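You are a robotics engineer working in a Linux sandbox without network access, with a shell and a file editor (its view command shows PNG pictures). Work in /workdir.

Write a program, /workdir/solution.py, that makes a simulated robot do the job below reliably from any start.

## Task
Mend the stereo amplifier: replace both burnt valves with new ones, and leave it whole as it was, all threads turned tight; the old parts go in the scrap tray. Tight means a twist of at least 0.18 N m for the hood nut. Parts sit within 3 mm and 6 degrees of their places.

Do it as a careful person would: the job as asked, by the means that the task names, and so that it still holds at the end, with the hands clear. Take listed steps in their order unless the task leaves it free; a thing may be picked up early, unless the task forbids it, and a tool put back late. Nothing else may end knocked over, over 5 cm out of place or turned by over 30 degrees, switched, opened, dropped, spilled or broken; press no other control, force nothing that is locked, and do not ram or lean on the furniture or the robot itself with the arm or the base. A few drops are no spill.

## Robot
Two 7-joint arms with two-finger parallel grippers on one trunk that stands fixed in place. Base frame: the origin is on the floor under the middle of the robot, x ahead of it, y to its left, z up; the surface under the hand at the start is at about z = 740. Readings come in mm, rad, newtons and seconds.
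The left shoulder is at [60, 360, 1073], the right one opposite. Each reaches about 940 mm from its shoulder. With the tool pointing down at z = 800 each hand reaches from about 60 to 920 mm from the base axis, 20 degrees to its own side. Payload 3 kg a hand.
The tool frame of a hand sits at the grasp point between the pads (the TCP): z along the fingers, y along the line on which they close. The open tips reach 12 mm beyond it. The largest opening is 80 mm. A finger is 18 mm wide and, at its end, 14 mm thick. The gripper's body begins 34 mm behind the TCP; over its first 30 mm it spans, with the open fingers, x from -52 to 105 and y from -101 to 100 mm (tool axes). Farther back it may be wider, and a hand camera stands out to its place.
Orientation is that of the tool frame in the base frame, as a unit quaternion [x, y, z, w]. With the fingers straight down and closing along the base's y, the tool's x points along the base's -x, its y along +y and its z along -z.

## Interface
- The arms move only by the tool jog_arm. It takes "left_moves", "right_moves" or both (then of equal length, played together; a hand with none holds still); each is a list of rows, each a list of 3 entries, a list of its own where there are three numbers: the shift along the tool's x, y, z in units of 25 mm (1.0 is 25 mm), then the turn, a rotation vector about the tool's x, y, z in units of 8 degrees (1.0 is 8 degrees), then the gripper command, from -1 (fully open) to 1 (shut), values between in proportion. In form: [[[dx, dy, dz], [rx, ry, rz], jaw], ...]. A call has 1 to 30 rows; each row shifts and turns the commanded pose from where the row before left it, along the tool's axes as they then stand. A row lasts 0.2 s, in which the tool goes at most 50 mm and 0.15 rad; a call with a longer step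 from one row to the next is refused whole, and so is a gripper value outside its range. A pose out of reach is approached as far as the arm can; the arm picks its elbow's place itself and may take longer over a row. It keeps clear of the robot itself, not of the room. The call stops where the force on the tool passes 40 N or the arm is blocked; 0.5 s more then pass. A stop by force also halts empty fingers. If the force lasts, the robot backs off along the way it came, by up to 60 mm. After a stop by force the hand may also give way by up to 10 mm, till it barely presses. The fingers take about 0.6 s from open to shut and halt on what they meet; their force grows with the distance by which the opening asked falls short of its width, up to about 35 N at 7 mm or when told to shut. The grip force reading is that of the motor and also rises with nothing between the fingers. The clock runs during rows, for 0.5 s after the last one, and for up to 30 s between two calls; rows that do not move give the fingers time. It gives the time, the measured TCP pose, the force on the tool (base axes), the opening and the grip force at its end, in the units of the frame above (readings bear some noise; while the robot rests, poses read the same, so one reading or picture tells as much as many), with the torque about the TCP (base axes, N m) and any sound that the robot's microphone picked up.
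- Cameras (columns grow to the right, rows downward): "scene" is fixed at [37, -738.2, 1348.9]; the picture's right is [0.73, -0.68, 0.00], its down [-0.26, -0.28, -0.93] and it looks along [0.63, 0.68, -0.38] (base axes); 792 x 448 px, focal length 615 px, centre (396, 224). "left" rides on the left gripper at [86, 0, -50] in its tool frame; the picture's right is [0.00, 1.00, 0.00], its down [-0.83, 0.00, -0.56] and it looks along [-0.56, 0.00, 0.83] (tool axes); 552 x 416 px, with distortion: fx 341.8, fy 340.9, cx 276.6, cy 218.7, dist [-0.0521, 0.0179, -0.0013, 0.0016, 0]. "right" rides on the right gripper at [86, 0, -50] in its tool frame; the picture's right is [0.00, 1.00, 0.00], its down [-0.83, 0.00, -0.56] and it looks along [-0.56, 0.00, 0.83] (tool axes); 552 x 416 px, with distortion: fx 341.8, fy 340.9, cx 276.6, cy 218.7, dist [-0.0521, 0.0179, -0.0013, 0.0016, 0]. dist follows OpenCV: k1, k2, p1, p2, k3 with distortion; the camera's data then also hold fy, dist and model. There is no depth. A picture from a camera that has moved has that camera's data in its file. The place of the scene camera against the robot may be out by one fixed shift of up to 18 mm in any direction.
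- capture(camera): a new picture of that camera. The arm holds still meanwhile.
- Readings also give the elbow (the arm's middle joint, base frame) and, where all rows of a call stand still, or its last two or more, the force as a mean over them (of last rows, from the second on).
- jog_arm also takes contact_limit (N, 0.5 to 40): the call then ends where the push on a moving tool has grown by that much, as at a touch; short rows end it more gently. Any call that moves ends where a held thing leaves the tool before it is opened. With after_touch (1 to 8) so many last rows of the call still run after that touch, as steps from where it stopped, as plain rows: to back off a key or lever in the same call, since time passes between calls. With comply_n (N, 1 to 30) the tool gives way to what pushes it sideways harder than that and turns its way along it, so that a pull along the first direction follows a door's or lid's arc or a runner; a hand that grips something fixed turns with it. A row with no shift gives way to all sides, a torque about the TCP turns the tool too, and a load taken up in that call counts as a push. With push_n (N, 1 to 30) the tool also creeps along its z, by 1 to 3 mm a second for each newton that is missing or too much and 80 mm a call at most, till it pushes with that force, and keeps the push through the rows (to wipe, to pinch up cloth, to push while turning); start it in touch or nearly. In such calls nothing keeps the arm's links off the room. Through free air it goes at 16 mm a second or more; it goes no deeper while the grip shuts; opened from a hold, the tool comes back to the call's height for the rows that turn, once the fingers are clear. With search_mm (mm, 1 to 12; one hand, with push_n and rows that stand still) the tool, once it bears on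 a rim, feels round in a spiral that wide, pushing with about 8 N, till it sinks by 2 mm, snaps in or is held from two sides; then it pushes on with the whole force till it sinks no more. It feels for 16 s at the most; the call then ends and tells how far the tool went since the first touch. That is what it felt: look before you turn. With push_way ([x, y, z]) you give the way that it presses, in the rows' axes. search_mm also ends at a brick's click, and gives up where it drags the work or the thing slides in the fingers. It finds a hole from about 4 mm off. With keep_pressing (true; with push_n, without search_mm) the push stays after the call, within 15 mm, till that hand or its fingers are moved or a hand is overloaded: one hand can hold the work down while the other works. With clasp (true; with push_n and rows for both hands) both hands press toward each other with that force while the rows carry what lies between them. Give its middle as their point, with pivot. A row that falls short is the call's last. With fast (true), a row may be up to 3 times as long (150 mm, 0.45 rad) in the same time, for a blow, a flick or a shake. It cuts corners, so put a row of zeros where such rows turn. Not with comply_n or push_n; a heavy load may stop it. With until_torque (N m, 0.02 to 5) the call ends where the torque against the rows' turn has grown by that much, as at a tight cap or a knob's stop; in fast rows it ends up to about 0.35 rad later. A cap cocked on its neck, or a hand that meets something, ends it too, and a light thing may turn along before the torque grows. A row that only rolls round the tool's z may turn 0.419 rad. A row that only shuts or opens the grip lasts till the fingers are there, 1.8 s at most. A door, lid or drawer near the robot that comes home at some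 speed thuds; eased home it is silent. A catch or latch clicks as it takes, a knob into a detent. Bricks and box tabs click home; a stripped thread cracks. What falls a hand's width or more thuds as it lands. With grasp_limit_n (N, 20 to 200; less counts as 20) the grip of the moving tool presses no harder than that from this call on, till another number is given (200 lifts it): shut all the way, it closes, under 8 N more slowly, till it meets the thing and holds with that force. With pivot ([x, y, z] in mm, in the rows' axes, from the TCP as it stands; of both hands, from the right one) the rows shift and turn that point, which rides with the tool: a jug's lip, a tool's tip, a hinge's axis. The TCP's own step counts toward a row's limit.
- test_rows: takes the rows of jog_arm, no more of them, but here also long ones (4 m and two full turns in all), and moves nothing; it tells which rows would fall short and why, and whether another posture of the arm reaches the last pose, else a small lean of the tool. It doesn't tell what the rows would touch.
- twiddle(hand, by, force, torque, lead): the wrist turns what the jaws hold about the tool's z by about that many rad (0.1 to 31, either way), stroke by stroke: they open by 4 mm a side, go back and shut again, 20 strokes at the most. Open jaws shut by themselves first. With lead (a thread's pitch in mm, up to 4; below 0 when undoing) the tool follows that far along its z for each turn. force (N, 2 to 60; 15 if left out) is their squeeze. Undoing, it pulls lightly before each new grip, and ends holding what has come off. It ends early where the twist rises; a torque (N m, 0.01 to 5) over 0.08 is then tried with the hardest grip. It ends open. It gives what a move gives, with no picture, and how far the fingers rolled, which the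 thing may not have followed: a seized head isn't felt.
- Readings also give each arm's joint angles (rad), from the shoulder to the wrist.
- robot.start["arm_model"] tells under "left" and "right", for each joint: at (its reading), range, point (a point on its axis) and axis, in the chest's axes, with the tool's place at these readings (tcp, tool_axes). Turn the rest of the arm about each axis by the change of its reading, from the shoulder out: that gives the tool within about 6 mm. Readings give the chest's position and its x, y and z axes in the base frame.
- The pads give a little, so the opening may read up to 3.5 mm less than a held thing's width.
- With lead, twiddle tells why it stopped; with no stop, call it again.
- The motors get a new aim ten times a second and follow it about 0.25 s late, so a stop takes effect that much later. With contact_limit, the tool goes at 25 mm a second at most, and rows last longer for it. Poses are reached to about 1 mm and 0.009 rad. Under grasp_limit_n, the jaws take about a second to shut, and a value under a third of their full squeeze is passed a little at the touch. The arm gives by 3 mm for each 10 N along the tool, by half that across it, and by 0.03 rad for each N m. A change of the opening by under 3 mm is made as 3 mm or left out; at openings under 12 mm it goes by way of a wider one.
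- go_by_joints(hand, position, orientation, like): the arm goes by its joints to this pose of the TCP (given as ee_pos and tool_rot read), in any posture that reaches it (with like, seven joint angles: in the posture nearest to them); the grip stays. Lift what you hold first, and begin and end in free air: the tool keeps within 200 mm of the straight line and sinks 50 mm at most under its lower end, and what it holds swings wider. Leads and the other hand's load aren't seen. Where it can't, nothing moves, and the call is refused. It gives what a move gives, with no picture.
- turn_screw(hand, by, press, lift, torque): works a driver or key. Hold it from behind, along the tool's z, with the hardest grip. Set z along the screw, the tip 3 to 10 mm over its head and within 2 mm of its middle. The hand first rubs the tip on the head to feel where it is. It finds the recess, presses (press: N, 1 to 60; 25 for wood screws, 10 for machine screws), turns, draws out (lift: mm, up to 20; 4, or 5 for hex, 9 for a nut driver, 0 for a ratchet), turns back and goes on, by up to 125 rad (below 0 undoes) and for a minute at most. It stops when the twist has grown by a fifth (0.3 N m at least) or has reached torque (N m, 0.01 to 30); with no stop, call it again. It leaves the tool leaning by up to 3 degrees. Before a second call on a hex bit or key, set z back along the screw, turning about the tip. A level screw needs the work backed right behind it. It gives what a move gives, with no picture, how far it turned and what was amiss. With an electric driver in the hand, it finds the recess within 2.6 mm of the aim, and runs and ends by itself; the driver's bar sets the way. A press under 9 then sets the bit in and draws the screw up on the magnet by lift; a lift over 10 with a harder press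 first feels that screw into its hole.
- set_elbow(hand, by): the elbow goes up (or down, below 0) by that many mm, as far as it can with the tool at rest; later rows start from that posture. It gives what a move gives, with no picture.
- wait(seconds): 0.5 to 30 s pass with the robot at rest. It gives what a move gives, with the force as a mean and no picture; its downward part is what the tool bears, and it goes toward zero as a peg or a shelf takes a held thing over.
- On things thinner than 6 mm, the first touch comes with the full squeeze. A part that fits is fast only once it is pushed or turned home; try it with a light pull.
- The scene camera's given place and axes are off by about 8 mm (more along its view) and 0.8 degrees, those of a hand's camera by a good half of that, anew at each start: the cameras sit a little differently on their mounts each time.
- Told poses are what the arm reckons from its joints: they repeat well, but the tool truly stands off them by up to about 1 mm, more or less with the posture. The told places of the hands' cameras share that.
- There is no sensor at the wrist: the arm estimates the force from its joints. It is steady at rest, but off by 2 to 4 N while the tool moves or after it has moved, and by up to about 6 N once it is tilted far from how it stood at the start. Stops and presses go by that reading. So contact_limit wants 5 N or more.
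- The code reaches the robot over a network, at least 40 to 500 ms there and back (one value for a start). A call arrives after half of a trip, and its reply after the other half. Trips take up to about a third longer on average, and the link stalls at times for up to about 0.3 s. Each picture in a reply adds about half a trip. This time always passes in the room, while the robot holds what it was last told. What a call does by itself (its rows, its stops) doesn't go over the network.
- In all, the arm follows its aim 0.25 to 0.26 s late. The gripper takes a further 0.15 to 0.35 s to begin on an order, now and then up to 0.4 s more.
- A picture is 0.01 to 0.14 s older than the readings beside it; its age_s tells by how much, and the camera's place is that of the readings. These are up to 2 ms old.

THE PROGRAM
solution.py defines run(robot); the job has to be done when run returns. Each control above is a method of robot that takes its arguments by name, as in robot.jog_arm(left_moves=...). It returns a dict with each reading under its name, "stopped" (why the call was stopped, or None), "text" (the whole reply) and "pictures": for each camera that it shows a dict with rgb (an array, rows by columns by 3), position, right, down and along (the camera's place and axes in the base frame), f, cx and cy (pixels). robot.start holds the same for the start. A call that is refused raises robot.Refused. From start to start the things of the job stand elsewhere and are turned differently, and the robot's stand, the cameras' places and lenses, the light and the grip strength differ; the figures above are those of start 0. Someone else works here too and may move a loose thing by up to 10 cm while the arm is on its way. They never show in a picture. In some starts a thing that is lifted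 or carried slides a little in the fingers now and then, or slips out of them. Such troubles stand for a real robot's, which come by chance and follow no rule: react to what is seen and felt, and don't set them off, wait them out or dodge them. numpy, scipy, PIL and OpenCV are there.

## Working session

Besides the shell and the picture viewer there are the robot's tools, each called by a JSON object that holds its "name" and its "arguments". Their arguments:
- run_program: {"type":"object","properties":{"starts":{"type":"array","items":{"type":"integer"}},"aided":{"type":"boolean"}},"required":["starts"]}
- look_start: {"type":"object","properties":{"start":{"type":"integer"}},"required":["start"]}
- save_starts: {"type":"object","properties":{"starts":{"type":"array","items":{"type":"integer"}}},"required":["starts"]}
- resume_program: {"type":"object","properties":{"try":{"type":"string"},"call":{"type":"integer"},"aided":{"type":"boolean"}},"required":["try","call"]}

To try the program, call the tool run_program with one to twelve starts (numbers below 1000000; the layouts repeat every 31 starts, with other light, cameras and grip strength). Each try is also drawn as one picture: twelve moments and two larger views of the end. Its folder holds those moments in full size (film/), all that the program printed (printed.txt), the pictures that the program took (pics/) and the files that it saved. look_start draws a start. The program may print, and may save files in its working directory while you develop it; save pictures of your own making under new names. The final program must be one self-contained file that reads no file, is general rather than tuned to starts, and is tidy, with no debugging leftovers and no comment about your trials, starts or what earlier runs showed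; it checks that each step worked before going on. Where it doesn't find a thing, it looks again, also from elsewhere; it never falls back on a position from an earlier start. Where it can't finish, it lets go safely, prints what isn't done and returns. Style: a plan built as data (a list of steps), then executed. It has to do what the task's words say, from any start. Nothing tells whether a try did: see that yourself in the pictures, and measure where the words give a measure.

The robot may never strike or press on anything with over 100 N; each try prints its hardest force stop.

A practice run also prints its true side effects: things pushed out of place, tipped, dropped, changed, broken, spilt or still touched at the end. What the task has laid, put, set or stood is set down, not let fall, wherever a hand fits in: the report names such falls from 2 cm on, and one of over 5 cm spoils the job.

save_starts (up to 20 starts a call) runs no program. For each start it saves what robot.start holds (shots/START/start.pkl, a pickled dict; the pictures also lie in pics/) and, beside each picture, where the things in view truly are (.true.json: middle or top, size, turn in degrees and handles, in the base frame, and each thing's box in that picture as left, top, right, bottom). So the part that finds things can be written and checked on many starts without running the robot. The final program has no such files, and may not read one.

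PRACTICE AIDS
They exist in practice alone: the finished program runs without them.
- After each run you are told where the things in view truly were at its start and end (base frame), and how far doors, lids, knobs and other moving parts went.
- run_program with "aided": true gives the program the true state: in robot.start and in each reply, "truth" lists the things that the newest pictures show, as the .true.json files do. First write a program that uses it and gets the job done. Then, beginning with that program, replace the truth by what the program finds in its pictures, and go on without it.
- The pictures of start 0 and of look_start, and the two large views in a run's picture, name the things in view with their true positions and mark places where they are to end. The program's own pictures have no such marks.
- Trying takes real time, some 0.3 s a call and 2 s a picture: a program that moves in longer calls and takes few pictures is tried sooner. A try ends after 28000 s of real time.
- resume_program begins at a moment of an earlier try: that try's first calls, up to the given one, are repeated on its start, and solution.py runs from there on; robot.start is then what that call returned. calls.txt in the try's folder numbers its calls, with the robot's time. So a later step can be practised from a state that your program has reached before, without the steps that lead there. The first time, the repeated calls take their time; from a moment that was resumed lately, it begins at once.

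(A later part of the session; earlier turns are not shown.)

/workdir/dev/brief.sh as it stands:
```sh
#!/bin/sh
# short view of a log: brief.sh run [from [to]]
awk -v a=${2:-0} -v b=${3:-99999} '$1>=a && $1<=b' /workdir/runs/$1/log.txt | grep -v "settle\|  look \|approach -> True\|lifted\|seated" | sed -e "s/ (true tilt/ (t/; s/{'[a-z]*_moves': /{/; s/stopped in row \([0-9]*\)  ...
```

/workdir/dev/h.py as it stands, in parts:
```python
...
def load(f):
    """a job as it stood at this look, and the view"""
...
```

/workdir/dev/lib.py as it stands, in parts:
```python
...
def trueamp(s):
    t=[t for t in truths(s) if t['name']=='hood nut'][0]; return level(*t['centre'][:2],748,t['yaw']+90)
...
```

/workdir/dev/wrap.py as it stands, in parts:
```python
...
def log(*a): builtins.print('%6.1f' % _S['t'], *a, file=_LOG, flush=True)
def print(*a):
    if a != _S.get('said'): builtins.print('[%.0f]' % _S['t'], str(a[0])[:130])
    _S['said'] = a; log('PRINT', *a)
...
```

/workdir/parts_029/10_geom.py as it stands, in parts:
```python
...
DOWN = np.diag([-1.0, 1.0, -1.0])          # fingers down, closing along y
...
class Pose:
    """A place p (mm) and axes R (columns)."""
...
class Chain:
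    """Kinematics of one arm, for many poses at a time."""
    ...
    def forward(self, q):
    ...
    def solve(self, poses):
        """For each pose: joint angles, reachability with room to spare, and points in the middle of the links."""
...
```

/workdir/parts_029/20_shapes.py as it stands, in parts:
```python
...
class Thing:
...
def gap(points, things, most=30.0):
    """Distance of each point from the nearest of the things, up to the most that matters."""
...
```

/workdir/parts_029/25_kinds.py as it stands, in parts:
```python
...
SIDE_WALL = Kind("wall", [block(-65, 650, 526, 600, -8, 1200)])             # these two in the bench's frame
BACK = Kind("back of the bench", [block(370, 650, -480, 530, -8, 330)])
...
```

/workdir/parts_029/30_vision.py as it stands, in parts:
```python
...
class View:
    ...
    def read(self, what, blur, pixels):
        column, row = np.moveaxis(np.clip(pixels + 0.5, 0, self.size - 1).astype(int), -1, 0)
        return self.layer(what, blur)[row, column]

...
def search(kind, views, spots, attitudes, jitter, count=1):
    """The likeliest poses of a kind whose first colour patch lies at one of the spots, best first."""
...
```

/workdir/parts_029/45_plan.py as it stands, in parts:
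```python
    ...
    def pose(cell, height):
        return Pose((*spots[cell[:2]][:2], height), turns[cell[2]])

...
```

```bash
cd /workdir && cat > dev/plug.py <<'EOF'
import sys,glob,re
for pat in sys.argv[1:]:
  for f in sorted(glob.glob(f'/workdir/runs/{pat}/log.txt')):
    L=open(f).read().split('\n')
    for i,l in enumerate(L):
        if "'push_n': 2" in l:
            rel=next((m for m in L[i+1:i+3] if 'release' in m),'')
            hov=next((m for m in L[i-1::-1] if 'seen new valve' in m or 'NOT SEEN new' in m),'')
            ap=next((m for m in L[i-1::-1] if ' approach ' in m and 'lean' in m),'')
            def true(m):
                g=re.search(r'valve \[([^\]]*)\].*ERR \[([^\]]*)\] \(true tilt (\S+)',m)
                if not g: return None
                p=[float(x) for x in g[1].split()]; e=[float(x) for x in g[2].split()]
                return 'z %.1f tilt %s errz %.1f'%(p[2]-e[2],g[3],e[2])
            s=l.split('|')
            print(f.split('/')[-2],l.split()[0],re.search(r'lean \S+',ap)[0],re.sub(' +',' ',re.search(r'F \[[^\]]*\]',l)[0]),'|',s[1].split(':')[-1].strip()[:38],'|',s[2].strip()[:30],'|',true(rel))
EOF
python dev/plug.py '029_*' '026_*' '028_*'
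```

```text
029_start125 589.4 lean 45 F [ 0.1 -2.5 -0.2] | it sank and bears again, or is held fr | snap | z 834.0 tilt 0 errz 1.2
029_start125 628.4 lean 45 F [ 1.1 -3.2 0.9] | it sank and bears again, or is held fr | snap | z 834.0 tilt 0 errz 1.0
029_start126 566.7 lean 45 F [-1.5 2.4 0. ] | it sank and bears again, or is held fr | snap | z 834.0 tilt 1 errz -0.1
029_start126 644.1 lean 45 F [-0.6 0.2 -0.7] | it sank and bears again, or is held fr | snap | z 834.0 tilt 0 errz 1.4
029_start128 542.3 lean 45 F [-0.9 2.2 5.5] | it sank and bears again, or is held fr | snap | z 834.0 tilt 2 errz 1.3
029_start128 633.1 lean 45 F [0.8 1.4 2.5] | it sank and bears again, or is held fr | snap | z 834.0 tilt 1 errz 1.7
029_start131 576.2 lean 45 F [-3.2 1.6 4.6] | it sank and bears again, or is held fr | snap | z 834.0 tilt 0 errz 1.0
029_start131 650.6 lean 45 F [ 1.1 -0.6 -9.3] | it sank and bears again, or is held fr | snap | z 834.0 tilt 1 errz 1.4
029_start133 521.3 lean 45 F [-3.2 1.9 -0.3] | it sank and bears again, or is held fr | snap | z 834.0 tilt 0 errz 1.1
029_start133 607.2 lean 45 F [-1.7 -3.4 -7.6] | it sank and bears again, or is held fr | snap | z 834.0 tilt 1 errz 0.7
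029_start137 600.2 lean 45 F [ 2.3 3.3 -0.3] | it sank and bears again, or is held fr | snap | z 834.0 tilt 0 errz 1.2
029_start137 662.7 lean 45 F [-0.1 -2.3 -1.5] | it sank and bears again, or is held fr | snap | z 834.0 tilt 0 errz 0.5
029_start140 533.7 lean 45 F [ 1.5 -0.2 4.8] | it sank and bears again, or is held fr | snap | z 834.0 tilt 0 errz 1.2
029_start140 645.0 lean 45 F [-3.7 -3.8 -4.2] | it sank and bears again, or is held fr | snap | z 835.0 tilt 2 errz 0.5
029_start142 509.6 lean 45 F [ 0.9 -1. 3.4] | it sank and bears again, or is held fr | snap | z 834.0 tilt 0 errz 0.6
029_start142 600.0 lean 45 F [ 1. 0.9 -0.6] | it sank and bears again, or is held fr |  | z 837.0 tilt 1 errz 0.8
029_start146 565.3 lean 45 F [-0.8 -2.4 3.2] | it sank and bears again, or is held fr | snap | z 834.0 tilt 1 errz -0.1
029_start146 652.0 lean 45 F [0.2 0.3 3.9] | it sank and bears again, or is held fr | snap | z 834.0 tilt 0 errz -0.1
029_start148 556.5 lean 45 F [ 1. -0.1 -5.3] | it sank and bears again, or is held fr | snap | z 834.0 tilt 0 errz 1.4
029_start148 637.2 lean 45 F [ 0.4 -1.6 0.7] | it sank and bears again, or is held fr | snap | z 834.0 tilt 0 errz 0.8
029_start149 569.7 lean 45 F [-1.8 -1.1 1.9] | it sank and bears again, or is held fr | snap | z 834.0 tilt 0 errz 2.0
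029_start149 662.7 lean 45 F [ 1.4 -1.2 -0.5] | it sank and bears again, or is held fr | snap | z 834.0 tilt 1 errz 2.3
029_start154 645.7 lean 45 F [-0.9 0.7 3.6] | it sank and bears again, or is held fr | snap | z 834.0 tilt 2 errz 0.4
029_start154 750.2 lean 45 F [-0.3 2.3 1.2] | it sank and bears again, or is held fr | snap | z 834.0 tilt 0 errz 0.7
026_start103 633.6 lean 45 F [0.6 1.4 5.1] | it sank and bears again, or is held fr | snap | z 834.0 tilt 1 errz 1.2
026_start103 683.0 lean 45 F [-1.4 -1.4 5. ] | it sank and bears again, or is held fr | snap | z 834.0 tilt 1 errz 0.7
026_start105 690.5 lean 45 F [2.2 1. 1.5] | it sank and bears again, or is held fr | snap | z 834.0 tilt 0 errz 0.9
026_start105 778.3 lean 45 F [ 0.4 -0.6 -0.8] | it sank and bears again, or is held fr | snap | z 834.0 tilt 1 errz 0.8
026_start107 758.1 lean 45 F [-0.1 1.6 2.6] | it sank and bears again, or is held fr | snap | z 834.0 tilt 0 errz 1.4
026_start107 849.9 lean 45 F [-0.3 -1.6 2. ] | it sank and bears again, or is held fr | snap | z 834.0 tilt 1 errz 1.3
026_start113 657.4 lean 45 F [0.1 1.3 1.6] | it sank and bears again, or is held fr | snap | z 834.0 tilt 0 errz 0.4
026_start113 802.5 lean 45 F [-2.1 1.3 0.9] | it sank and bears again, or is held fr | snap | z 834.0 tilt 0 errz 0.2
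026_start93 727.8 lean 45 F [0. 1.6 3.3] | it sank and bears again, or is held fr | snap | z 834.0 tilt 0 errz 0.6
026_start93 825.0 lean 45 F [-0.4 -0.9 0.5] | it sank and bears again, or is held fr | snap | z 834.0 tilt 0 errz 0.5
026_start96 693.2 lean 45 F [ 1.1 0.1 -6.7] | it sank and bears again, or is held fr | snap | z 834.0 tilt 1 errz 0.9
026_start96 852.4 lean 45 F [-0.8 2.6 0.8] | it sank and bears again, or is held fr |  | None
026_start96 865.6 lean 45 F [-2.3 4.6 0.6] | it sank and bears again, or is held fr | snap | z 834.0 tilt 0 errz 0.6
026_start98 678.6 lean 45 F [-0.4 0.8 0.8] | it sank and bears again, or is held fr | snap | z 834.0 tilt 0 errz 0.6
026_start98 765.1 lean 45 F [ 2.9 -4.1 -10. ] | it sank and bears again, or is held fr | snap | z 834.0 tilt 0 errz 0.4
```

```bash
cd /workdir && python dev/plug.py '01*' '020*' '021*' '022*' '023*' '024*' '025*' 2>/dev/null | awk -F'|' '{n++; if ($3 !~ /snap/) print} END {print n}'; sed -n 240,247p runs/029_start142/calls.txt | cut -c1-400; grep "#244" runs/029_start142/log.txt; grep -h "'push_n': 22" runs/029_start14[06]/log.txt | cut -c1-400; sed -n 38,44p dev/wrap.py
```

```text
020_start8 701.4 lean 30 F [1.2 1.2 3.9] | it sank and bears again, or is held fr |  | None
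025_start17 637.2 lean 45 F [ 1.7 -2.9 2.5] | it sank and bears again, or is held fr |  | None
025_start17 648.6 lean 45 F [ 1. -1.5 3.7] | it sank and bears again, or is held fr |  | None
025_start17 672.4 lean 45 F [ 6.2 -1.5 8.5] | None |  | None
39
240 593.2 s jog_arm
241 593.3 s capture
242 594.6 s jog_arm
243 596.0 s jog_arm
244 600.0 s jog_arm
245 601.2 s jog_arm
246 603.0 s jog_arm
247 604.1 s jog_arm
 600.0    #244 jog_arm {'left_moves': 5, 'push_n': 22, 'search_mm': 4} [ 529.5 -395.3  843.8] F [ 1.   0.9 -0.6] w 28.2 q [ 0.8  1.3  0.5  0.8  0.2  0.5 -1. ] | stopped in row 5 (left hand): it sank and bears again, or is held from two sides; the commanded pose is now the measured one |  
 533.7    #202 jog_arm {'left_moves': 5, 'push_n': 22, 'search_mm': 4} [455.7 -42.8 842.6] F [ 1.5 -0.2  4.8] w 27.8 q [ 0.2  1.1  1.   1.3 -0.8  1.9 -2.9] | stopped in row 5 (left hand): it sank and bears again, or is held from two sides; the commanded pose is now the measured one | snap 
 645.0    #255 jog_arm {'left_moves': 5, 'push_n': 22, 'search_mm': 4} [456.6  47.9 857.5] F [-3.7 -3.8 -4.2] w 27.8 q [-2.  -0.4  2.4  2.3  1.4  1.2 -2.5] | stopped in row 5 (left hand): it sank and bears again, or is held from two sides; the commanded pose is now the measured one | snap 
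 565.3    #213 jog_arm {'right_moves': 5, 'push_n': 22, 'search_mm': 4} [655.5 -41.1 848.4] F [-0.8 -2.4  3.2] w 28.1 q [-0.4  1.1  1.   1.6 -0.1  1.  -1.7] | stopped in row 5 (right hand): it sank and bears again, or is held from two sides; the commanded pose is now the measured one | snap 
 652.0    #263 jog_arm {'left_moves': 5, 'push_n': 22, 'search_mm': 4} [655.   47.4 858.7] F [0.2 0.3 3.9] w 27.8 q [ 0.2  0.7  0.2  1.6  0.8  1.  -2.2] | stopped in row 5 (left hand): it sank and bears again, or is held from two sides; the commanded pose is now the measured one | snap 
            o = {a: (len(b) if a.endswith('moves') else b) for a, b in k.items() if a != 'push_way'}
            if name == 'test_rows':
                if 'every row is in reach' not in r['text']: log('   test_rows', r['text'][:300].replace('\n', ' '))
            elif name != 'capture':
                h = k.get('hand') or ('left' if 'left_moves' in k else 'right')
                if r.get('stopped') or r.get('heard') or name != 'jog_arm' or len(o) > 1 or np.linalg.norm(r[h + '_ft_force']) > 8:
                    log('   #%d' % _S['call'], name, o, np.array(r[h + '_ee_pos']), 'F', np.array(r[h + '_ft_force']), 'w', r[h + '_width'], 'q', np.array(r[h + '_joint angles']), '|', r.get('stopped'), '|', r.get('heard', ''), r.get('fingers rolled', ''))
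```

```bash
cd /workdir && for r in 026_start103 029_start140; do n=$(grep "STEP plug a new valve into the left" runs/$r/log.txt | awk '{print $1}'); W=200 sh dev/brief.sh $r $n | grep -A100 "hover.* 83[345]" | grep -v "hover\|contact_limit': 8"; echo; done
```

```text
 675.5 seen new valve [704.8 -5. 863.2] tilt 1.0 dir 70 ERR [0.8 2. 1.2] (t 0 yaw 96.0) moved 0.1 mm 1.0 deg
 675.5 seen amplifier [732.7 -47. 817.5] tilt 0.0 yaw 0.0 ERR [0.7 1. 0.5] (t 0 yaw -90.0) moved 0.7 mm 0.1 deg
 679.0 #219 jog_arm {4, 'contact_limit': 6} [703.4 -6.6 870.3] F [-2.2 -0.5 4.2] w 27.8 | None | 
 683.0 #220 jog_arm {5, 'push_n': 22, 'search_mm': 4} [704.2 -6.1 855.9] F [-1.4 -1.4 5. ] w 27.8 | @5 it sank and bears again, or is held from two sides | snap 
 683.0 release new valve [705.2 -4.6 834.7] tilt 0.2 dir 5 ERR [1.2 1.4 0.7] (t 1 yaw 96.0) w 27.8
 687.7 seen new valve [704.6 -5.1 834.2] tilt 2.8 dir 59 ERR [0.6 0.9 0.2] (t 1 yaw 96.0) moved 1.0 mm 2.7 deg
 687.7 STEP put the hood back on #224
 687.7 approach left hood [832.2 321.6 759.1] tilt 0.3 yaw 45.1 ERR [0.2 0.6 1.1] (t 0 yaw -45.0) lean 0 cost 0.8 [ 0. 0. -7.]
 695.5 seen hood [832. 321.9 759.2] tilt 0.5 yaw 45.1 ERR [0. 0.9 1.2] (t 0 yaw -45.0) moved 0.4 mm 0.2 deg
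 713.2 seen hood [705.3 -47.6 887.1] tilt 0.3 yaw -0.1 ERR [0.3 0.4 0.1] (t 0 yaw -90.0) moved 0.1 mm 0.5 deg
 713.2 seen amplifier [732.7 -46.9 817.3] tilt 0.0 yaw -0.0 ERR [0.7 1.1 0.3] (t 0 yaw -90.0) moved 0.3 mm 0.1 deg
 718.0 #240 jog_arm {9, 'contact_limit': 5} [704.8 -48.2 865.5] F [-0.3 -1. 1.9] w 43.8 | @9 TOUCH
 718.0 release hood [705.3 -47.5 863. ] tilt 0.2 yaw -0.1 ERR [0.3 0.5 1. ] (t 0 yaw -90.0) w 43.8
 722.8 seen hood [705.6 -47.1 862.8] tilt 0.4 yaw 0.0 ERR [0.6 0.9 0.8] (t 0 yaw -90.0) moved 0.5 mm 0.7 deg
 722.8 STEP screw the hood nut on tight #244
 722.8 approach right nut [ 847.8 -334.2 755.2] tilt 0.0 dir -143 ERR [ 0.8 1.8 -0.8] (t 0 yaw -163.0) lean 0 cost 1.2 [0. 0. 7.5]
 738.5 seen nut [ 846.8 -335.4 757.6] tilt 0.0 dir -143 ERR [-0.2 0.6 1.6] (t 0 yaw -163.0) moved 2.9 mm 0.0 deg
 754.5 seen nut [704.4 -46.6 909.9] tilt 0.1 dir 170 ERR [0.4 0.4 0.9] (t 0 yaw -129.0) moved 0.6 mm 0.3 deg
 754.5 seen amplifier [733.2 -46.7 817.5] tilt 0.0 yaw 0.1 ERR [1.2 1.3 0.5] (t 0 yaw -90.0) moved 0.6 mm 0.2 deg
 758.5 #262 jog_arm {9, 'contact_limit': 5} [704.9 -47.2 903. ] F [-2.4 1.3 3.9] w 24.4 | @7 TOUCH
 762.4 #263 jog_arm {5, 'push_n': 8, 'search_mm': 3} [703.9 -48.6 895.9] F [-2.2 4.8 2.1] w 24.4 | @5 it sank and bears again, or is held from two sides | 
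 804.5 #264 twiddle {'hand': 'right', 'by': 12, 'force': 25, 'lead': np.float64(1.0), 'torque': 0.3} [704.1 -47.8 893.3] F [0. 3. 0.5] w 38.6 | None | 12.008
 807.3 approach right nut [704. -47.3 886.3] tilt 0.3 dir -71 ERR [-0. 0.7 1.3] (t 0 yaw -95.0) lean 0 cost 0.0 [0. 0. 7.5]
 816.7 seen amplifier [733.3 -46.8 816.8] tilt 0.0 yaw 0.1 ERR [ 1.3 1.2 -0.2] (t 0 yaw -90.0) moved 0.8 mm 0.0 deg
 816.7 seen nut [704.5 -47. 885.5] tilt 0.3 dir -71 ERR [0.5 1. 0.5] (t 0 yaw -95.0) moved 0.6 mm 0.0 deg
 887.7 #273 twiddle {'hand': 'right', 'by': 31, 'force': 25, 'lead': np.float64(1.0), 'torque': 0.3} [704.1 -48.4 888.9] F [0.8 1.3 1.2] w 38.7 | None | 19.024
 890.5 approach right nut [704.5 -47. 882.5] tilt 0.3 dir -71 ERR [0.5 1. 0.5] (t 0 yaw -109.0) lean 0 cost 0.0 [0. 0. 7.5]
 900.9 seen amplifier [733.2 -46.6 816.9] tilt 0.0 yaw 0.2 ERR [ 1.2 1.4 -0.1] (t 0 yaw -90.0) moved 0.3 mm 0.0 deg
 900.9 seen nut [704.5 -46.7 882.5] tilt 0.3 dir -71 ERR [0.5 1.3 0.5] (t 0 yaw -109.0) moved 0.2 mm 0.0 deg
 945.4 #282 twiddle {'hand': 'right', 'by': 31, 'force': 25, 'lead': np.float64(1.0), 'torque': 0.3} [704. -48.1 887.7] F [ 0.1 2.9 -0.5] w 40.3 | the twist at the wrist rose to the torque asked for |
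 949.7 seen nut [704.4 -46.6 881. ] tilt 0.8 dir -42 ERR [0.4 1.4 0. ] (t 0 yaw -155.0) moved 0.4 mm 0.6 deg
 949.7 STEP take the hands clear #285
 956.0 PRINT The amplifier is mended.

 636.0 seen new valve [455.2 42.3 862.8] tilt 2.4 dir -121 ERR [2.2 1.3 0.8] (t 0 yaw 96.0) moved 0.9 mm 2.6 deg
 636.0 seen amplifier [483. 1.8 817.4] tilt 0.0 yaw 0.0 ERR [ 1. -0.2 0.4] (t 0 yaw -90.0) moved 1.5 mm 0.2 deg
 638.9 #254 jog_arm {4, 'contact_limit': 6} [453.9 44.9 872.6] F [-2.9 -1.8 2.9] w 27.8 | None | 
 645.0 #255 jog_arm {5, 'push_n': 22, 'search_mm': 4} [456.6 47.9 857.5] F [-3.7 -3.8 -4.2] w 27.8 | @5 it sank and bears again, or is held from two sides | snap 
 645.0 release new valve [457.5 46.7 835.5] tilt 0.6 dir -20 ERR [2.5 1.7 0.5] (t 2 yaw 96.0) w 27.8
 649.6 seen new valve [457.1 46.4 836.1] tilt 1.8 dir 35 ERR [2.1 1.4 1.1] (t 2 yaw 96.0) moved 0.8 mm 1.5 deg
 649.6 STEP put the hood back on #259
 649.6 approach right hood [ 630.3 -286.5 758.9] tilt 0.1 yaw 0.1 ERR [ 1.3 -0.5 0.9] (t 0 yaw -90.0) lean 0 cost 1.0 [ 0. 0. -7.]
 661.4 seen hood [ 630.5 -286.5 758.7] tilt 0.1 yaw 0.1 ERR [ 1.5 -0.5 0.7] (t 0 yaw -90.0) moved 0.3 mm 0.1 deg
 667.8 shut on 43.8
 675.6 seen hood [453.7 2.4 887. ] tilt 0.2 yaw 0.2 ERR [ 1.7 -0.6 -0. ] (t 0 yaw -90.0) moved 0.1 mm 0.1 deg
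 675.6 seen amplifier [483.1 1.5 817.3] tilt 0.0 yaw -0.2 ERR [ 1.1 -0.5 0.3] (t 0 yaw -90.0) moved 0.2 mm 0.2 deg
 679.4 #277 jog_arm {9, 'contact_limit': 5} [453.8 2.3 864.6] F [-2.1 2.5 5.2] w 43.8 | None | 
 679.4 release hood [455.4 1. 862.5] tilt 0.1 yaw -0.3 ERR [ 1.4 -1. 0.5] (t 0 yaw -90.0) w 43.8
 684.1 seen hood [455.5 1.3 862.6] tilt 0.2 yaw -0.4 ERR [ 1.5 -0.7 0.6] (t 0 yaw -90.0) moved 0.3 mm 0.3 deg
 684.1 STEP screw the hood nut on tight #281
 684.1 approach left nut [627.7 291.3 757.1] tilt 0.0 dir 107 ERR [0.7 0.3 1.1] (t 0 yaw 46.0) lean 0 cost 0.0 [0. 0. 7.5]
 697.6 seen nut [627.3 291.5 757.5] tilt 0.0 dir 107 ERR [0.3 0.5 1.5] (t 0 yaw 46.0) moved 0.5 mm 0.0 deg
 703.7 PRINT While trying to screw the hood nut on tight: the hand met something on its way to the nut.
 703.7 approach left nut [627.3 291.5 757.5] tilt 0.0 dir 107 ERR [0.3 0.5 1.5] (t 0 yaw 46.0) lean 0 cost 8.0 [0. 0. 7.5]
 707.2 seen nut [627.5 291.6 757.3] tilt 0.0 dir 107 ERR [0.5 0.6 1.3] (t 0 yaw 46.0) moved 0.3 mm 0.0 deg
 713.3 PRINT While trying to screw the hood nut on tight: the hand met something on its way to the nut.
 713.3 approach left nut [627.5 291.6 757.3] tilt 0.0 dir 107 ERR [0.5 0.6 1.3] (t 0 yaw 46.0) lean 0 cost 16.0 [0. 0. 7.5]
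 716.7 seen nut [627.5 291.3 757.4] tilt 0.0 dir 107 ERR [0.5 0.3 1.4] (t 0 yaw 46.0) moved 0.3 mm 0.0 deg
 723.0 shut on 25.9
 731.1 seen nut [455.4 1.7 910.4] tilt 0.7 dir 66 ERR [ 1.4 -0.3 1.4] (t 1 yaw 9.0) moved 0.6 mm 0.3 deg
 731.1 seen amplifier [483.3 1.1 817. ] tilt 0.0 yaw -0.1 ERR [ 1.3 -0.9 0. ] (t 0 yaw -90.0) moved 0.6 mm 0.1 deg
 734.6 #315 jog_arm {9, 'contact_limit': 5} [454.7 1.7 901.9] F [ 0.6 -1.1 0.8] w 25.9 | @8 TOUCH
 739.2 #316 jog_arm {5, 'push_n': 8, 'search_mm': 3} [454. 3.5 895.6] F [ 0.4 -1.5 3.8] w 25.6 | @5 it sank and bears again, or is held from two sides | 
 782.3 #317 twiddle {'hand': 'left', 'by': 12, 'force': 25, 'lead': np.float64(1.0), 'torque': 0.3} [454. 2.1 893.9] F [ 1.3 -2. 2.2] w 40.6 | None | 12.008
 784.0 approach left nut [455. 2.5 886.3] tilt 0.1 dir 56 ERR [1. 0.5 1.3] (t 0 yaw 55.0) lean 0 cost 0.0 [0. 0. 7.5]
 791.4 seen amplifier [483.4 1. 816.8] tilt 0.0 yaw -0.0 ERR [ 1.4 -1. -0.2] (t 0 yaw -90.0) moved 0.3 mm 0.1 deg
 791.4 seen nut [455.2 2.3 886. ] tilt 0.1 dir 56 ERR [1.2 0.3 1. ] (t 0 yaw 55.0) moved 0.2 mm 0.0 deg
 863.0 #326 twiddle {'hand': 'left', 'by': 31, 'force': 25, 'lead': np.float64(1.0), 'torque': 0.3} [453.8 2.3 891.8] F [ 1.3 -0.4 1.6] w 39.7 | None | 18.675
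 864.8 approach left nut [455.2 2.3 883. ] tilt 0.1 dir 56 ERR [1.2 0.3 1. ] (t 0 yaw 71.0) lean 0 cost 0.0 [0. 0. 7.5]
 873.3 seen amplifier [483. 1.3 817.1] tilt 0.0 yaw -0.1 ERR [ 1. -0.7 0.1] (t 0 yaw -90.0) moved 0.6 mm 0.0 deg
 873.3 seen nut [454.9 2.6 883.3] tilt 0.1 dir 56 ERR [0.9 0.6 1.3] (t 0 yaw 71.0) moved 0.1 mm 0.0 deg
 918.8 #335 twiddle {'hand': 'left', 'by': 31, 'force': 25, 'lead': np.float64(1.0), 'torque': 0.3} [453.5 2.2 889.7] F [ 0.2 -3. -1.5] w 40.6 | the twist at the wrist rose to the torque asked for | 7
 921.7 seen nut [455.8 3. 882.2] tilt 0.9 dir -75 ERR [1.8 1. 1.2] (t 0 yaw -20.0) moved 1.0 mm 0.9 deg
 921.7 STEP take the hands clear #338
 926.8 PRINT The amplifier is mended.
 926.8 maxrss 362
```

```bash
cd /workdir && awk '$1>=684 && $1<=724' runs/029_start140/log.txt | grep -v settle | cut -c1-330; grep -c "TOUCH\|force on the tool changed" runs/029_*/log.txt; grep -h "contact_limit': 8.*force on the tool" runs/0[2]*/log.txt | cut -c1-260
```

```text
 684.1   look 42 right #281 [455.3   1.5 917.1] axis [   0    0 -100] w 59.8 q [ 0.7  0.2  0.   2.3 -0.   0.7 -0.8]
 684.1    seen hood [455.5   1.3 862.6] tilt 0.2 yaw -0.4 ERR [ 1.5 -0.7  0.6] (true tilt 0 yaw -90.0) moved 0.3 mm 0.3 deg
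 684.1   seated hood 0.0 mm 0.0 deg
 684.1 STEP screw the hood nut on tight #281
 684.1  approach left nut [627.7 291.3 757.1] tilt 0.0 dir 107 ERR [0.7 0.3 1.1] (true tilt 0 yaw 46.0) lean 0 cost 0.0 [0.  0.  7.5]
 697.6   look 43 left #288 [627.4 292.1 818.6] axis [   0    0 -100] w 47.7 q [-0.9  0.9  1.   2.1 -1.1  0.9 -0.1]
 697.6    seen nut [627.3 291.5 757.5] tilt 0.0 dir 107 ERR [0.3 0.5 1.5] (true tilt 0 yaw 46.0) moved 0.5 mm 0.0 deg
 701.9    #290 jog_arm {'left_moves': 10, 'contact_limit': 8} [615.5 283.6 804.8] F [ 1.8 -0.8  1.8] w 47.7 q [-0.9  0.9  1.   2.1 -1.1  0.8 -0.1] | stopped in row 4 (left hand): the arm was blocked (forearm on something outside); the commanded pose is now the measured one |  
 703.7 PRINT While trying to screw the hood nut on tight: the hand met something on its way to the nut.
 703.7  approach left nut [627.3 291.5 757.5] tilt 0.0 dir 107 ERR [0.3 0.5 1.5] (true tilt 0 yaw 46.0) lean 0 cost 8.0 [0.  0.  7.5]
 707.2   look 44 left #296 [628.1 291.6 820.2] axis [   0    0 -100] w 47.7 q [-0.9  0.9  1.   2.1 -1.1  0.9 -0.1]
 707.2    seen nut [627.5 291.6 757.3] tilt 0.0 dir 107 ERR [0.5 0.6 1.3] (true tilt 0 yaw 46.0) moved 0.3 mm 0.0 deg
 711.5    #298 jog_arm {'left_moves': 10, 'contact_limit': 8} [626.9 291.5 800.2] F [ 2.5 -3.4  1.8] w 47.7 q [-0.8  0.8  0.9  2.1 -1.   0.8 -0.2] | stopped in row 6 (left hand): the arm was blocked; the commanded pose is now the measured one |  
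 713.3 PRINT While trying to screw the hood nut on tight: the hand met something on its way to the nut.
 713.3  approach left nut [627.5 291.6 757.3] tilt 0.0 dir 107 ERR [0.5 0.6 1.3] (true tilt 0 yaw 46.0) lean 0 cost 16.0 [0.  0.  7.5]
 716.7   look 45 left #304 [627.4 291.3 819.5] axis [   0    0 -100] w 47.7 q [-0.8  0.8  1.   2.1 -1.   0.8 -0.2]
 716.7    seen nut [627.5 291.3 757.4] tilt 0.0 dir 107 ERR [0.5 0.3 1.4] (true tilt 0 yaw 46.0) moved 0.3 mm 0.0 deg
 721.3    #306 jog_arm {'left_moves': 10, 'contact_limit': 8} [626.5 292.  764.4] F [-0.7 -3.5  3.3] w 47.7 q [-0.7  0.9  0.8  2.  -1.1  0.7 -0.1] | None |  
 721.3   approach -> True
 723.0   shut on 25.9
runs/029_start125/log.txt:7
runs/029_start126/log.txt:7
runs/029_start128/log.txt:7
runs/029_start131/log.txt:8
runs/029_start133/log.txt:7
runs/029_start137/log.txt:7
runs/029_start140/log.txt:5
runs/029_start142/log.txt:7
runs/029_start146/log.txt:8
runs/029_start148/log.txt:7
runs/029_start149/log.txt:8
runs/029_start154/log.txt:8
 712.6    #279 jog_arm {'right_moves': 10, 'contact_limit': 8} [573.5 317.  763. ] F [ 1.9  0.4 -1. ] w 50.3 q [-1.9 -1.4  2.6  1.  -0.4  0.4 -1.7] | stopped in row 10 (right hand): the force on the tool passed its limit at 40 N (the readings are from after th
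 512.3    #167 jog_arm {'left_moves': 10, 'contact_limit': 8} [ 675.  -117.7  829.1] F [ 0.2 -0.8  0.6] w 41.0 q [ 0.4  1.1  0.5  1.2 -0.8  1.  -1.1] | stopped in row 10 (left hand): the force on the tool changed by as much as was asked; the commanded pose now
 557.9    #186 jog_arm {'right_moves': 10, 'contact_limit': 8} [ 676.2 -115.3  829.7] F [-0.4  0.4  1.9] w 37.0 q [-0.1  0.7  0.4  1.9 -0.6  0.4 -0.2] | stopped in row 10 (right hand): the force on the tool changed by as much as was asked; the commanded pose n
 602.4    #204 jog_arm {'left_moves': 10, 'contact_limit': 8} [ 675.4 -119.6  828.6] F [ 0.2 -1.2 -0.3] w 40.9 q [ 0.4  1.1  0.5  1.2 -0.8  1.  -1.1] | stopped in row 10 (left hand): the force on the tool changed by as much as was asked; the commanded pose now
 646.1    #222 jog_arm {'right_moves': 10, 'contact_limit': 8} [ 677.1 -122.5  830.5] F [-1.6  0.3  1. ] w 36.9 q [-0.2  0.7  0.5  2.   0.4  0.3 -1. ] | stopped in row 10 (right hand): the force on the tool changed by as much as was asked; the commanded pose n
 609.6    #224 jog_arm {'left_moves': 10, 'contact_limit': 8} [744.6 -16.  829.5] F [-1.7  0.3 -0.3] w 36.8 q [ 0.3  1.1  0.5  1.1 -1.1  1.2  0.3] | stopped in row 10 (left hand): the force on the tool changed by as much as was asked; the commanded pose now li
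 365.8    #95 jog_arm {'right_moves': 10, 'contact_limit': 8} [ 812.2 -249.2  768.3] F [0.8 0.5 1.8] w 47.6 q [-0.1  1.2  0.2  1.1  0.7  1.1  1.1] | stopped in row 10 (right hand): the force on the tool changed by as much as was asked; the commanded pose now l
```

```bash
cd /workdir && grep "blocked" runs/0[12]*/log.txt | grep -v PRINT | sed 's/jog_arm//; s/; the commanded.*//; s/  */ /g' | cut -c6-230; ls runs/029_start140/*.png runs/029_start140/*.txt; cat runs/029_start140/printed.txt | tail -5
```

```text
019_start14/log.txt: 628.1 #213 {'left_moves': 6} [753.4 316.9 775.8] F [-2.2 0.2 2.4] w 49.6 q [ 0.4 1.1 -0.3 1.1 -0.5 1.3 -0.9] | stopped in row 2 (left hand): the arm was blocked (forearm on something outside)
019_start14/log.txt: 654.8 #229 {'left_moves': 6} [754. 318.1 776.2] F [-1.3 1.2 2.4] w 49.6 q [ 0.4 1.1 -0.3 1.1 -0.5 1.3 -0.9] | stopped in row 3 (left hand): the arm was blocked
025_start28/log.txt: 949.1 #481 {'left_moves': 9, 'contact_limit': 8} [703.6 263. 799.9] F [ 0.1 -0.6 -0.3] w 49.4 q [-2.1 -1.5 1.9 1.2 0.6 1.5 -1.2] | stopped in row 4 (left hand): the arm was blocked (forearm on something o
029_start140/log.txt: 701.9 #290 {'left_moves': 10, 'contact_limit': 8} [615.5 283.6 804.8] F [ 1.8 -0.8 1.8] w 47.7 q [-0.9 0.9 1. 2.1 -1.1 0.8 -0.1] | stopped in row 4 (left hand): the arm was blocked (forearm on something 
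029_start140/log.txt: 711.5 #298 {'left_moves': 10, 'contact_limit': 8} [626.9 291.5 800.2] F [ 2.5 -3.4 1.8] w 47.7 q [-0.8 0.8 0.9 2.1 -1. 0.8 -0.2] | stopped in row 6 (left hand): the arm was blocked
runs/029_start140/calls.txt
runs/029_start140/film.png
runs/029_start140/log.txt
runs/029_start140/printed.txt
[704] While trying to screw the hood nut on tight: the hand met something on its way to the nut.
[927] The amplifier is mended.
robot 927 s, real 1615 s, cpu 121 s, 340 calls, 49 looks
```

```bash
cd /workdir && cat > dev/q1.py <<'EOF'
exec(open('/workdir/dev/h.py').read())
st=pickle.load(open('/workdir/runs/029_start140/start.pkl','rb'))
ch=Chain(st['arm_model']['left'],Pose(st['chest position'],np.transpose(st['chest axes'])))
for q in ([-0.9,0.9,1.,2.1,-1.1,0.8,-0.1],[-0.7,0.9,0.8,2.,-1.1,0.7,-0.1]):
    p,R,pts,ax=ch.forward(np.array([q])); print(p,pts[0].round(),sep='\n')
q,ok,links=ch.solve([Pose((627,291,800),DOWN)]); print(q,links.round())
J,v=load('/workdir/runs/029_start140/v043.pkl')
for t in J.things: print(t.kind.name,t.pose.p,t.pose.yaw)
EOF
OMP_NUM_THREADS=1 python dev/q1.py; grep "look .* left" runs/029_start140/log.txt | cut -c1-150 | tail -14
```

```text
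[[612.15 291.92 795.67]]
[[  60.  360. 1073.]
 [  60.  360. 1073.]
 [ 214.  554. 1270.]
 [ 285.  533. 1235.]
 [ 549.  360. 1000.]
 [ 549.  360. 1000.]
 [ 611.  294.  896.]]
[[636.96 291.36 756.99]]
[[  60.  360. 1073.]
 [  60.  360. 1073.]
 [ 249.  520. 1270.]
 [ 314.  498. 1225.]
 [ 568.  351.  963.]
 [ 568.  351.  963.]
 [ 633.  289.  857.]]
[[ 0.1   0.52  0.02  2.13 -0.02  0.49  0.14]] [[[ 627.  291. 1007.]
  [ 530.  229. 1007.]
  [ 471.  267. 1082.]
  [ 540.  303. 1007.]
  [ 477.  311. 1082.]
  [ 414.  319. 1157.]
  [ 287.  336. 1306.]]]
amplifier [455.11   1.65 748.31] -0.21555708334286697
bench [509.82   2.22 748.41] 0.043014992998451185
tray [ 480.31 -278.08  747.61] -0.02847069227494445
holder [469.65 261.89 746.45] 0.10819384833423984
nut [627.68 291.28 757.15] -127.09983764954735
hood [455.11   1.65 873.31] -0.21555708334286697
burnt valve [ 480.   -250.56  766.83] 100.28502491322432
burnt valve [ 480.58 -303.21  767.33] 111.72158197124203
new valve [455.27  43.65 834.31] -0.21555708334286697
new valve [454.95 -40.35 834.31] -0.21555708334286694
 503.2   look 29 left #184 [504.4 340.8 801.6] axis [-52  52 -68] w 49.6 q [-0.2  0.6  0.4  2.  -0.6  1.4 -0.1]
 507.7   look 30 left #189 [510.5 344.4 804.5] axis [-50  53 -68] w 49.6 q [-0.2  0.6  0.4  2.  -0.6  1.4 -0.2]
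 526.5   look 31 left #199 [455.5 -42.7 871.1] axis [-35  62 -71] w 27.8 q [ 0.2  1.1  1.   1.4 -0.8  2.  -2.9]
 538.0   look 32 left #206 [475.8 -77.6 882.3] axis [-35  61 -71] w 43.8 q [ 0.4  1.2  0.9  1.1 -0.8  2.1 -3. ]
 620.6   look 37 left #243 [453.4 353.6 800.9] axis [-72 -15 -68] w 49.6 q [-2.3 -0.8  2.2  2.1  0.6  1.5 -0.4]
 636.0   look 38 left #252 [455.   42.2 885.3] axis [-27 -65 -70] w 27.8 q [-2.  -0.3  2.5  2.3  1.3  1.  -2.5]
 649.6   look 39 left #259 [474.6  84.5 897.3] axis [-30 -68 -67] w 43.8 q [-2.  -0.3  2.3  2.3  1.3  1.2 -2.5]
 697.6   look 43 left #288 [627.4 292.1 818.6] axis [   0    0 -100] w 47.7 q [-0.9  0.9  1.   2.1 -1.1  0.9 -0.1]
 707.2   look 44 left #296 [628.1 291.6 820.2] axis [   0    0 -100] w 47.7 q [-0.9  0.9  1.   2.1 -1.1  0.9 -0.1]
 716.7   look 45 left #304 [627.4 291.3 819.5] axis [   0    0 -100] w 47.7 q [-0.8  0.8  1.   2.1 -1.   0.8 -0.2]
 731.1   look 46 left #313 [455.4   2.  918.3] axis [  -1    0 -100] w 25.9 q [-0.6  0.7  1.3  2.2 -0.9  0.9 -0.3]
 791.4   look 47 left #323 [454.9   2.4 949.6] axis [   0    0 -100] w 47.7 q [-0.3  0.2  1.   2.3 -0.3  0.8 -0.8]
 873.3   look 48 left #332 [454.8   2.  945.6] axis [   0   -1 -100] w 47.7 q [-0.1  0.2  0.8  2.3 -0.2  0.8 -0.8]
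 921.7   look 49 left #338 [454.    1.5 945. ] axis [  -1    0 -100] w 40.6 q [-0.1  0.2  0.9  2.3 -0.2  0.8 -1.5]
```

```bash
cd /workdir && cat > dev/q2.py <<'EOF'
exec(open('/workdir/dev/h.py').read())
import re
rows=[]
for d in sorted(glob.glob('/workdir/runs/0[12]*')):
    if not os.path.exists(d+'/start.pkl') or not os.path.exists(d+'/log.txt') or int(d.split('/')[-1][:3])<19: continue
    st=pickle.load(open(d+'/start.pkl','rb')); s=int(d.split('start')[-1])
    A=trueamp(s); B=A@Pose((55,0,0)); W=[Thing(SIDE_WALL,B)]; K=[Thing(BACK,B)]
    ch={h:Chain(st['arm_model'][h],Pose(st['chest position'],np.transpose(st['chest axes']))) for h in('left','right')}
    for l in open(d+'/log.txt'):
        m=re.search(r' q \[([^\]]*)\]',l)
        if not m or 'NO WAY' in l: continue
        h='left' if 'left' in l.split(' q [')[0] else 'right'
        q=np.array([[float(x) for x in m[1].split()]]); c=ch[h]
        p,R,pts,ax=c.forward(q)
        wrist, forearm, aside = pts[:, 5], pts[:, 3] - pts[:, 5], c.inward * ax[:, 5]
        links = np.stack([pts[:, 6] - 107 * R[:, :, 2], wrist + 75 * aside, wrist + 0.25 * forearm + 45 * aside]+[wrist + t * forearm for t in (0, 0.25, 0.5,0.75, 1)],1)
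        qn,ok,ln=c.solve([Pose(p[0],R[0])])
        g=gap(links,W,300.)[0]; gn=gap(ln,W,300.)[0]
        rows.append((g.min(),g.argmin(),gn.min(),np.linalg.norm(links[0,-1]-ln[0,-1]),d.split('/')[-1],l.split()[0],h,q[0],p[0].round(),'BLOCKED' if 'blocked' in l else '',gap(links,K,300.).min()))
rows.sort(key=lambda r:r[0])
for r in rows[:45]: print('%.0f (%d) nominal %.0f elbow off %.0f'%r[:4],*r[4:10])
print(len(rows),'elbow off percentiles',np.percentile([r[3] for r in rows],[50,75,90,95,99,100]))
print('back',sorted(round(r[10]) for r in rows)[:10])
for r in rows:
    if r[9]: print('%.0f (%d) nominal %.0f elbow off %.0f'%r[:4],*r[4:10])
EOF
OMP_NUM_THREADS=1 python dev/q2.py
```

```text
32 (3) nominal 38 elbow off 99 021_start15 811.2 left [-0.6  1.   0.7  1.4 -0.4  0.9 -1.5] [795. 388. 842.] 
57 (3) nominal 66 elbow off 87 021_start15 801.7 left [-0.5  1.   0.6  1.4 -0.4  0.8 -1.4] [805. 371. 821.] 
69 (0) nominal 69 elbow off 112 021_start24 2006.2 left [ 0.5  0.7 -0.9  1.6  0.8  1.  -0.9] [764. 493. 991.] 
77 (1) nominal 79 elbow off 48 021_start6 535.5 left [-0.5  0.6  0.4  2.2  1.6  0.5  0.4] [608. 360. 775.] 
83 (4) nominal 99 elbow off 43 021_start15 837.4 left [-0.3  0.9  0.5  1.  -0.4  1.4 -2.3] [815. 381. 980.] 
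84 (4) nominal 119 elbow off 133 026_start98 738.2 left [ 2.4 -1.1 -2.3  1.4 -0.5  1.8  0.4] [597. 425. 821.] 
85 (4) nominal 111 elbow off 102 021_start15 806.6 left [-0.5  1.1  0.7  1.4 -0.4  0.8 -1.4] [791. 301. 790.] 
86 (5) nominal 207 elbow off 209 029_start140 697.6 left [-0.9  0.9  1.   2.1 -1.1  0.9 -0.1] [598. 307. 787.] 
86 (5) nominal 210 elbow off 209 029_start140 701.9 left [-0.9  0.9  1.   2.1 -1.1  0.8 -0.1] [612. 292. 796.] BLOCKED
86 (5) nominal 207 elbow off 209 029_start140 707.2 left [-0.9  0.9  1.   2.1 -1.1  0.9 -0.1] [598. 307. 787.] 
86 (4) nominal 95 elbow off 20 029_start128 610.1 left [-0.   1.   0.2  1.3  0.1  1.7  0.3] [605. 231. 791.] 
87 (0) nominal 87 elbow off 73 025_start28 1193.8 left [-2.2 -0.3  2.1  2.1  0.3  1.  -2.6] [607. 391. 976.] 
87 (4) nominal 92 elbow off 11 021_start1 901.9 left [-0.1  1.2  0.3  0.9  0.5  1.3  1. ] [803. 194. 830.] 
87 (0) nominal 87 elbow off 31 020_start20 650.8 left [ 0.   0.8 -0.1  1.6  1.   1.2  0.7] [713. 288. 825.] 
90 (4) nominal 100 elbow off 22 029_start128 614.9 left [-0.   0.9  0.2  1.5  0.1  1.5  0.3] [592. 226. 779.] 
91 (0) nominal 91 elbow off 232 021_start24 2722.6 left [ 0.8  1.  -1.2  2.   1.3  1.2  0.6] [624. 489. 839.] 
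92 (3) nominal 95 elbow off 12 021_start11 676.5 left [-0.1  1.   0.1  1.2  0.   1.8  0.2] [631. 365. 815.] 
94 (6) nominal 212 elbow off 175 029_start140 721.3 left [-0.7  0.9  0.8  2.  -1.1  0.7 -0.1] [637. 291. 757.] 
94 (3) nominal 115 elbow off 189 021_start24 661.1 left [ 2.1 -1.  -1.8  1.5 -0.9  1.4 -2.1] [ 737.  447. 1010.] 
94 (0) nominal 94 elbow off 172 025_start6 482.2 left [-1.8 -0.6  1.6  2.1  0.7  1.1 -1.5] [ 613.  390. 1020.] 
94 (3) nominal 114 elbow off 209 021_start24 1529.3 left [ 2.1 -1.1 -1.9  1.6 -1.   1.   0. ] [776. 429. 937.] 
96 (4) nominal 101 elbow off 13 021_start1 907.5 left [-0.1  1.3  0.3  1.   0.5  1.3  1. ] [738. 180. 723.] 
96 (0) nominal 96 elbow off 64 029_start149 639.4 left [ 0.2  0.7 -0.3  1.9  1.2  1.1  0.6] [647. 296. 792.] 
96 (0) nominal 96 elbow off 224 025_start10 944.4 left [-2.2 -1.1  1.7  1.6  1.1  1.5 -3. ] [718. 375. 983.] 
96 (0) nominal 96 elbow off 253 025_start6 633.9 left [-1.8 -0.9  1.5  2.1  1.   1.3 -1.7] [ 606.  385. 1012.] 
98 (0) nominal 98 elbow off 76 025_start28 1325.5 left [-2.1 -0.3  2.   2.   0.4  1.  -2.7] [ 649.  369. 1033.] 
98 (0) nominal 98 elbow off 31 026_start93 797.8 left [ 0.   1.3 -0.3  0.8  1.2  1.4  1.1] [839. 321. 803.] 
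99 (0) nominal 99 elbow off 238 025_start10 954.0 left [-2.2 -1.2  1.7  1.6  1.5  1.3 -1. ] [787. 348. 972.] 
99 (0) nominal 99 elbow off 238 025_start10 1240.5 left [-2.2 -1.2  1.7  1.6  1.5  1.3 -1. ] [787. 348. 972.] 
99 (0) nominal 99 elbow off 120 021_start24 2670.7 left [ 0.6  0.7 -1.   1.6  0.6  1.2 -2.9] [721. 482. 998.] 
100 (5) nominal 125 elbow off 53 020_start4 586.9 left [-0.1  1.   0.4  1.4 -0.1  1.7  0.3] [571. 219. 785.] 
103 (0) nominal 103 elbow off 51 021_start28 1013.6 left [-2.8 -1.2  2.1  0.7  0.9  1.6 -2.6] [837. 380. 976.] 
103 (0) nominal 103 elbow off 51 021_start28 891.4 left [-2.8 -1.2  2.1  0.7  0.9  1.6 -2.7] [837. 380. 976.] 
103 (0) nominal 103 elbow off 76 029_start149 644.0 left [ 0.2  0.8 -0.3  1.9  1.3  1.1  0.6] [629. 297. 740.] 
103 (5) nominal 209 elbow off 176 029_start140 711.5 left [-0.8  0.8  0.9  2.1 -1.   0.8 -0.2] [606. 302. 793.] BLOCKED
105 (0) nominal 105 elbow off 148 025_start17 611.6 left [ 2.1 -0.8 -2.3  2.1  0.4  0.7  0.8] [616. 375. 818.] 
105 (0) nominal 105 elbow off 48 029_start148 492.7 left [-0.4  0.8  0.3  1.5 -0.3  0.9 -2.3] [760. 476. 846.] 
106 (0) nominal 106 elbow off 77 021_start24 1728.3 left [ 0.4  0.6 -0.7  1.6  0.4  1.1 -2.8] [731. 475. 983.] 
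107 (0) nominal 107 elbow off 232 021_start24 2716.6 left [ 0.8  1.1 -1.1  1.9  1.4  1.2  0.6] [652. 430. 787.] 
107 (0) nominal 107 elbow off 52 029_start148 497.5 left [-0.4  0.9  0.3  1.5 -0.3  0.8 -2.3] [757. 466. 786.] 
108 (4) nominal 130 elbow off 53 020_start4 591.7 left [-0.1  0.9  0.4  1.5 -0.1  1.5  0.3] [596. 207. 797.] 
108 (0) nominal 108 elbow off 12 020_start26 341.1 left [-0.2  1.2  0.1  1.  -0.1  1.  -0.9] [813. 466. 742.] 
109 (0) nominal 109 elbow off 189 021_start1 1121.7 left [-2.  -0.8  1.8  1.8  0.8  1.3 -2.8] [ 672.  320. 1000.] 
110 (0) nominal 110 elbow off 364 025_start6 945.4 left [-1.9 -1.4  1.3  2.   1.3  1.7 -1.8] [ 618.  379. 1032.] 
111 (0) nominal 111 elbow off 188 021_start28 734.2 left [-1.9 -0.7  1.7  2.   0.7  1.1 -2.9] [ 643.  385. 1011.] 
4198 elbow off percentiles [ 47.33 109.19 184.1  229.44 320.45 381.02]
back [155, 189, 192, 192, 195, 204, 205, 205, 205, 206]
86 (5) nominal 210 elbow off 209 029_start140 701.9 left [-0.9  0.9  1.   2.1 -1.1  0.8 -0.1] [612. 292. 796.] BLOCKED
103 (5) nominal 209 elbow off 176 029_start140 711.5 left [-0.8  0.8  0.9  2.1 -1.   0.8 -0.2] [606. 302. 793.] BLOCKED
300 (0) nominal 300 elbow off 21 019_start14 628.1 left [ 0.4  1.1 -0.3  1.1 -0.5  1.3 -0.9] [782. 329. 822.] BLOCKED
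300 (0) nominal 300 elbow off 21 019_start14 654.8 left [ 0.4  1.1 -0.3  1.1 -0.5  1.3 -0.9] [782. 329. 822.] BLOCKED
300 (0) nominal 300 elbow off 170 025_start28 949.1 left [-2.1 -1.5  1.9  1.2  0.6  1.5 -1.2] [710. 237. 813.] BLOCKED
```

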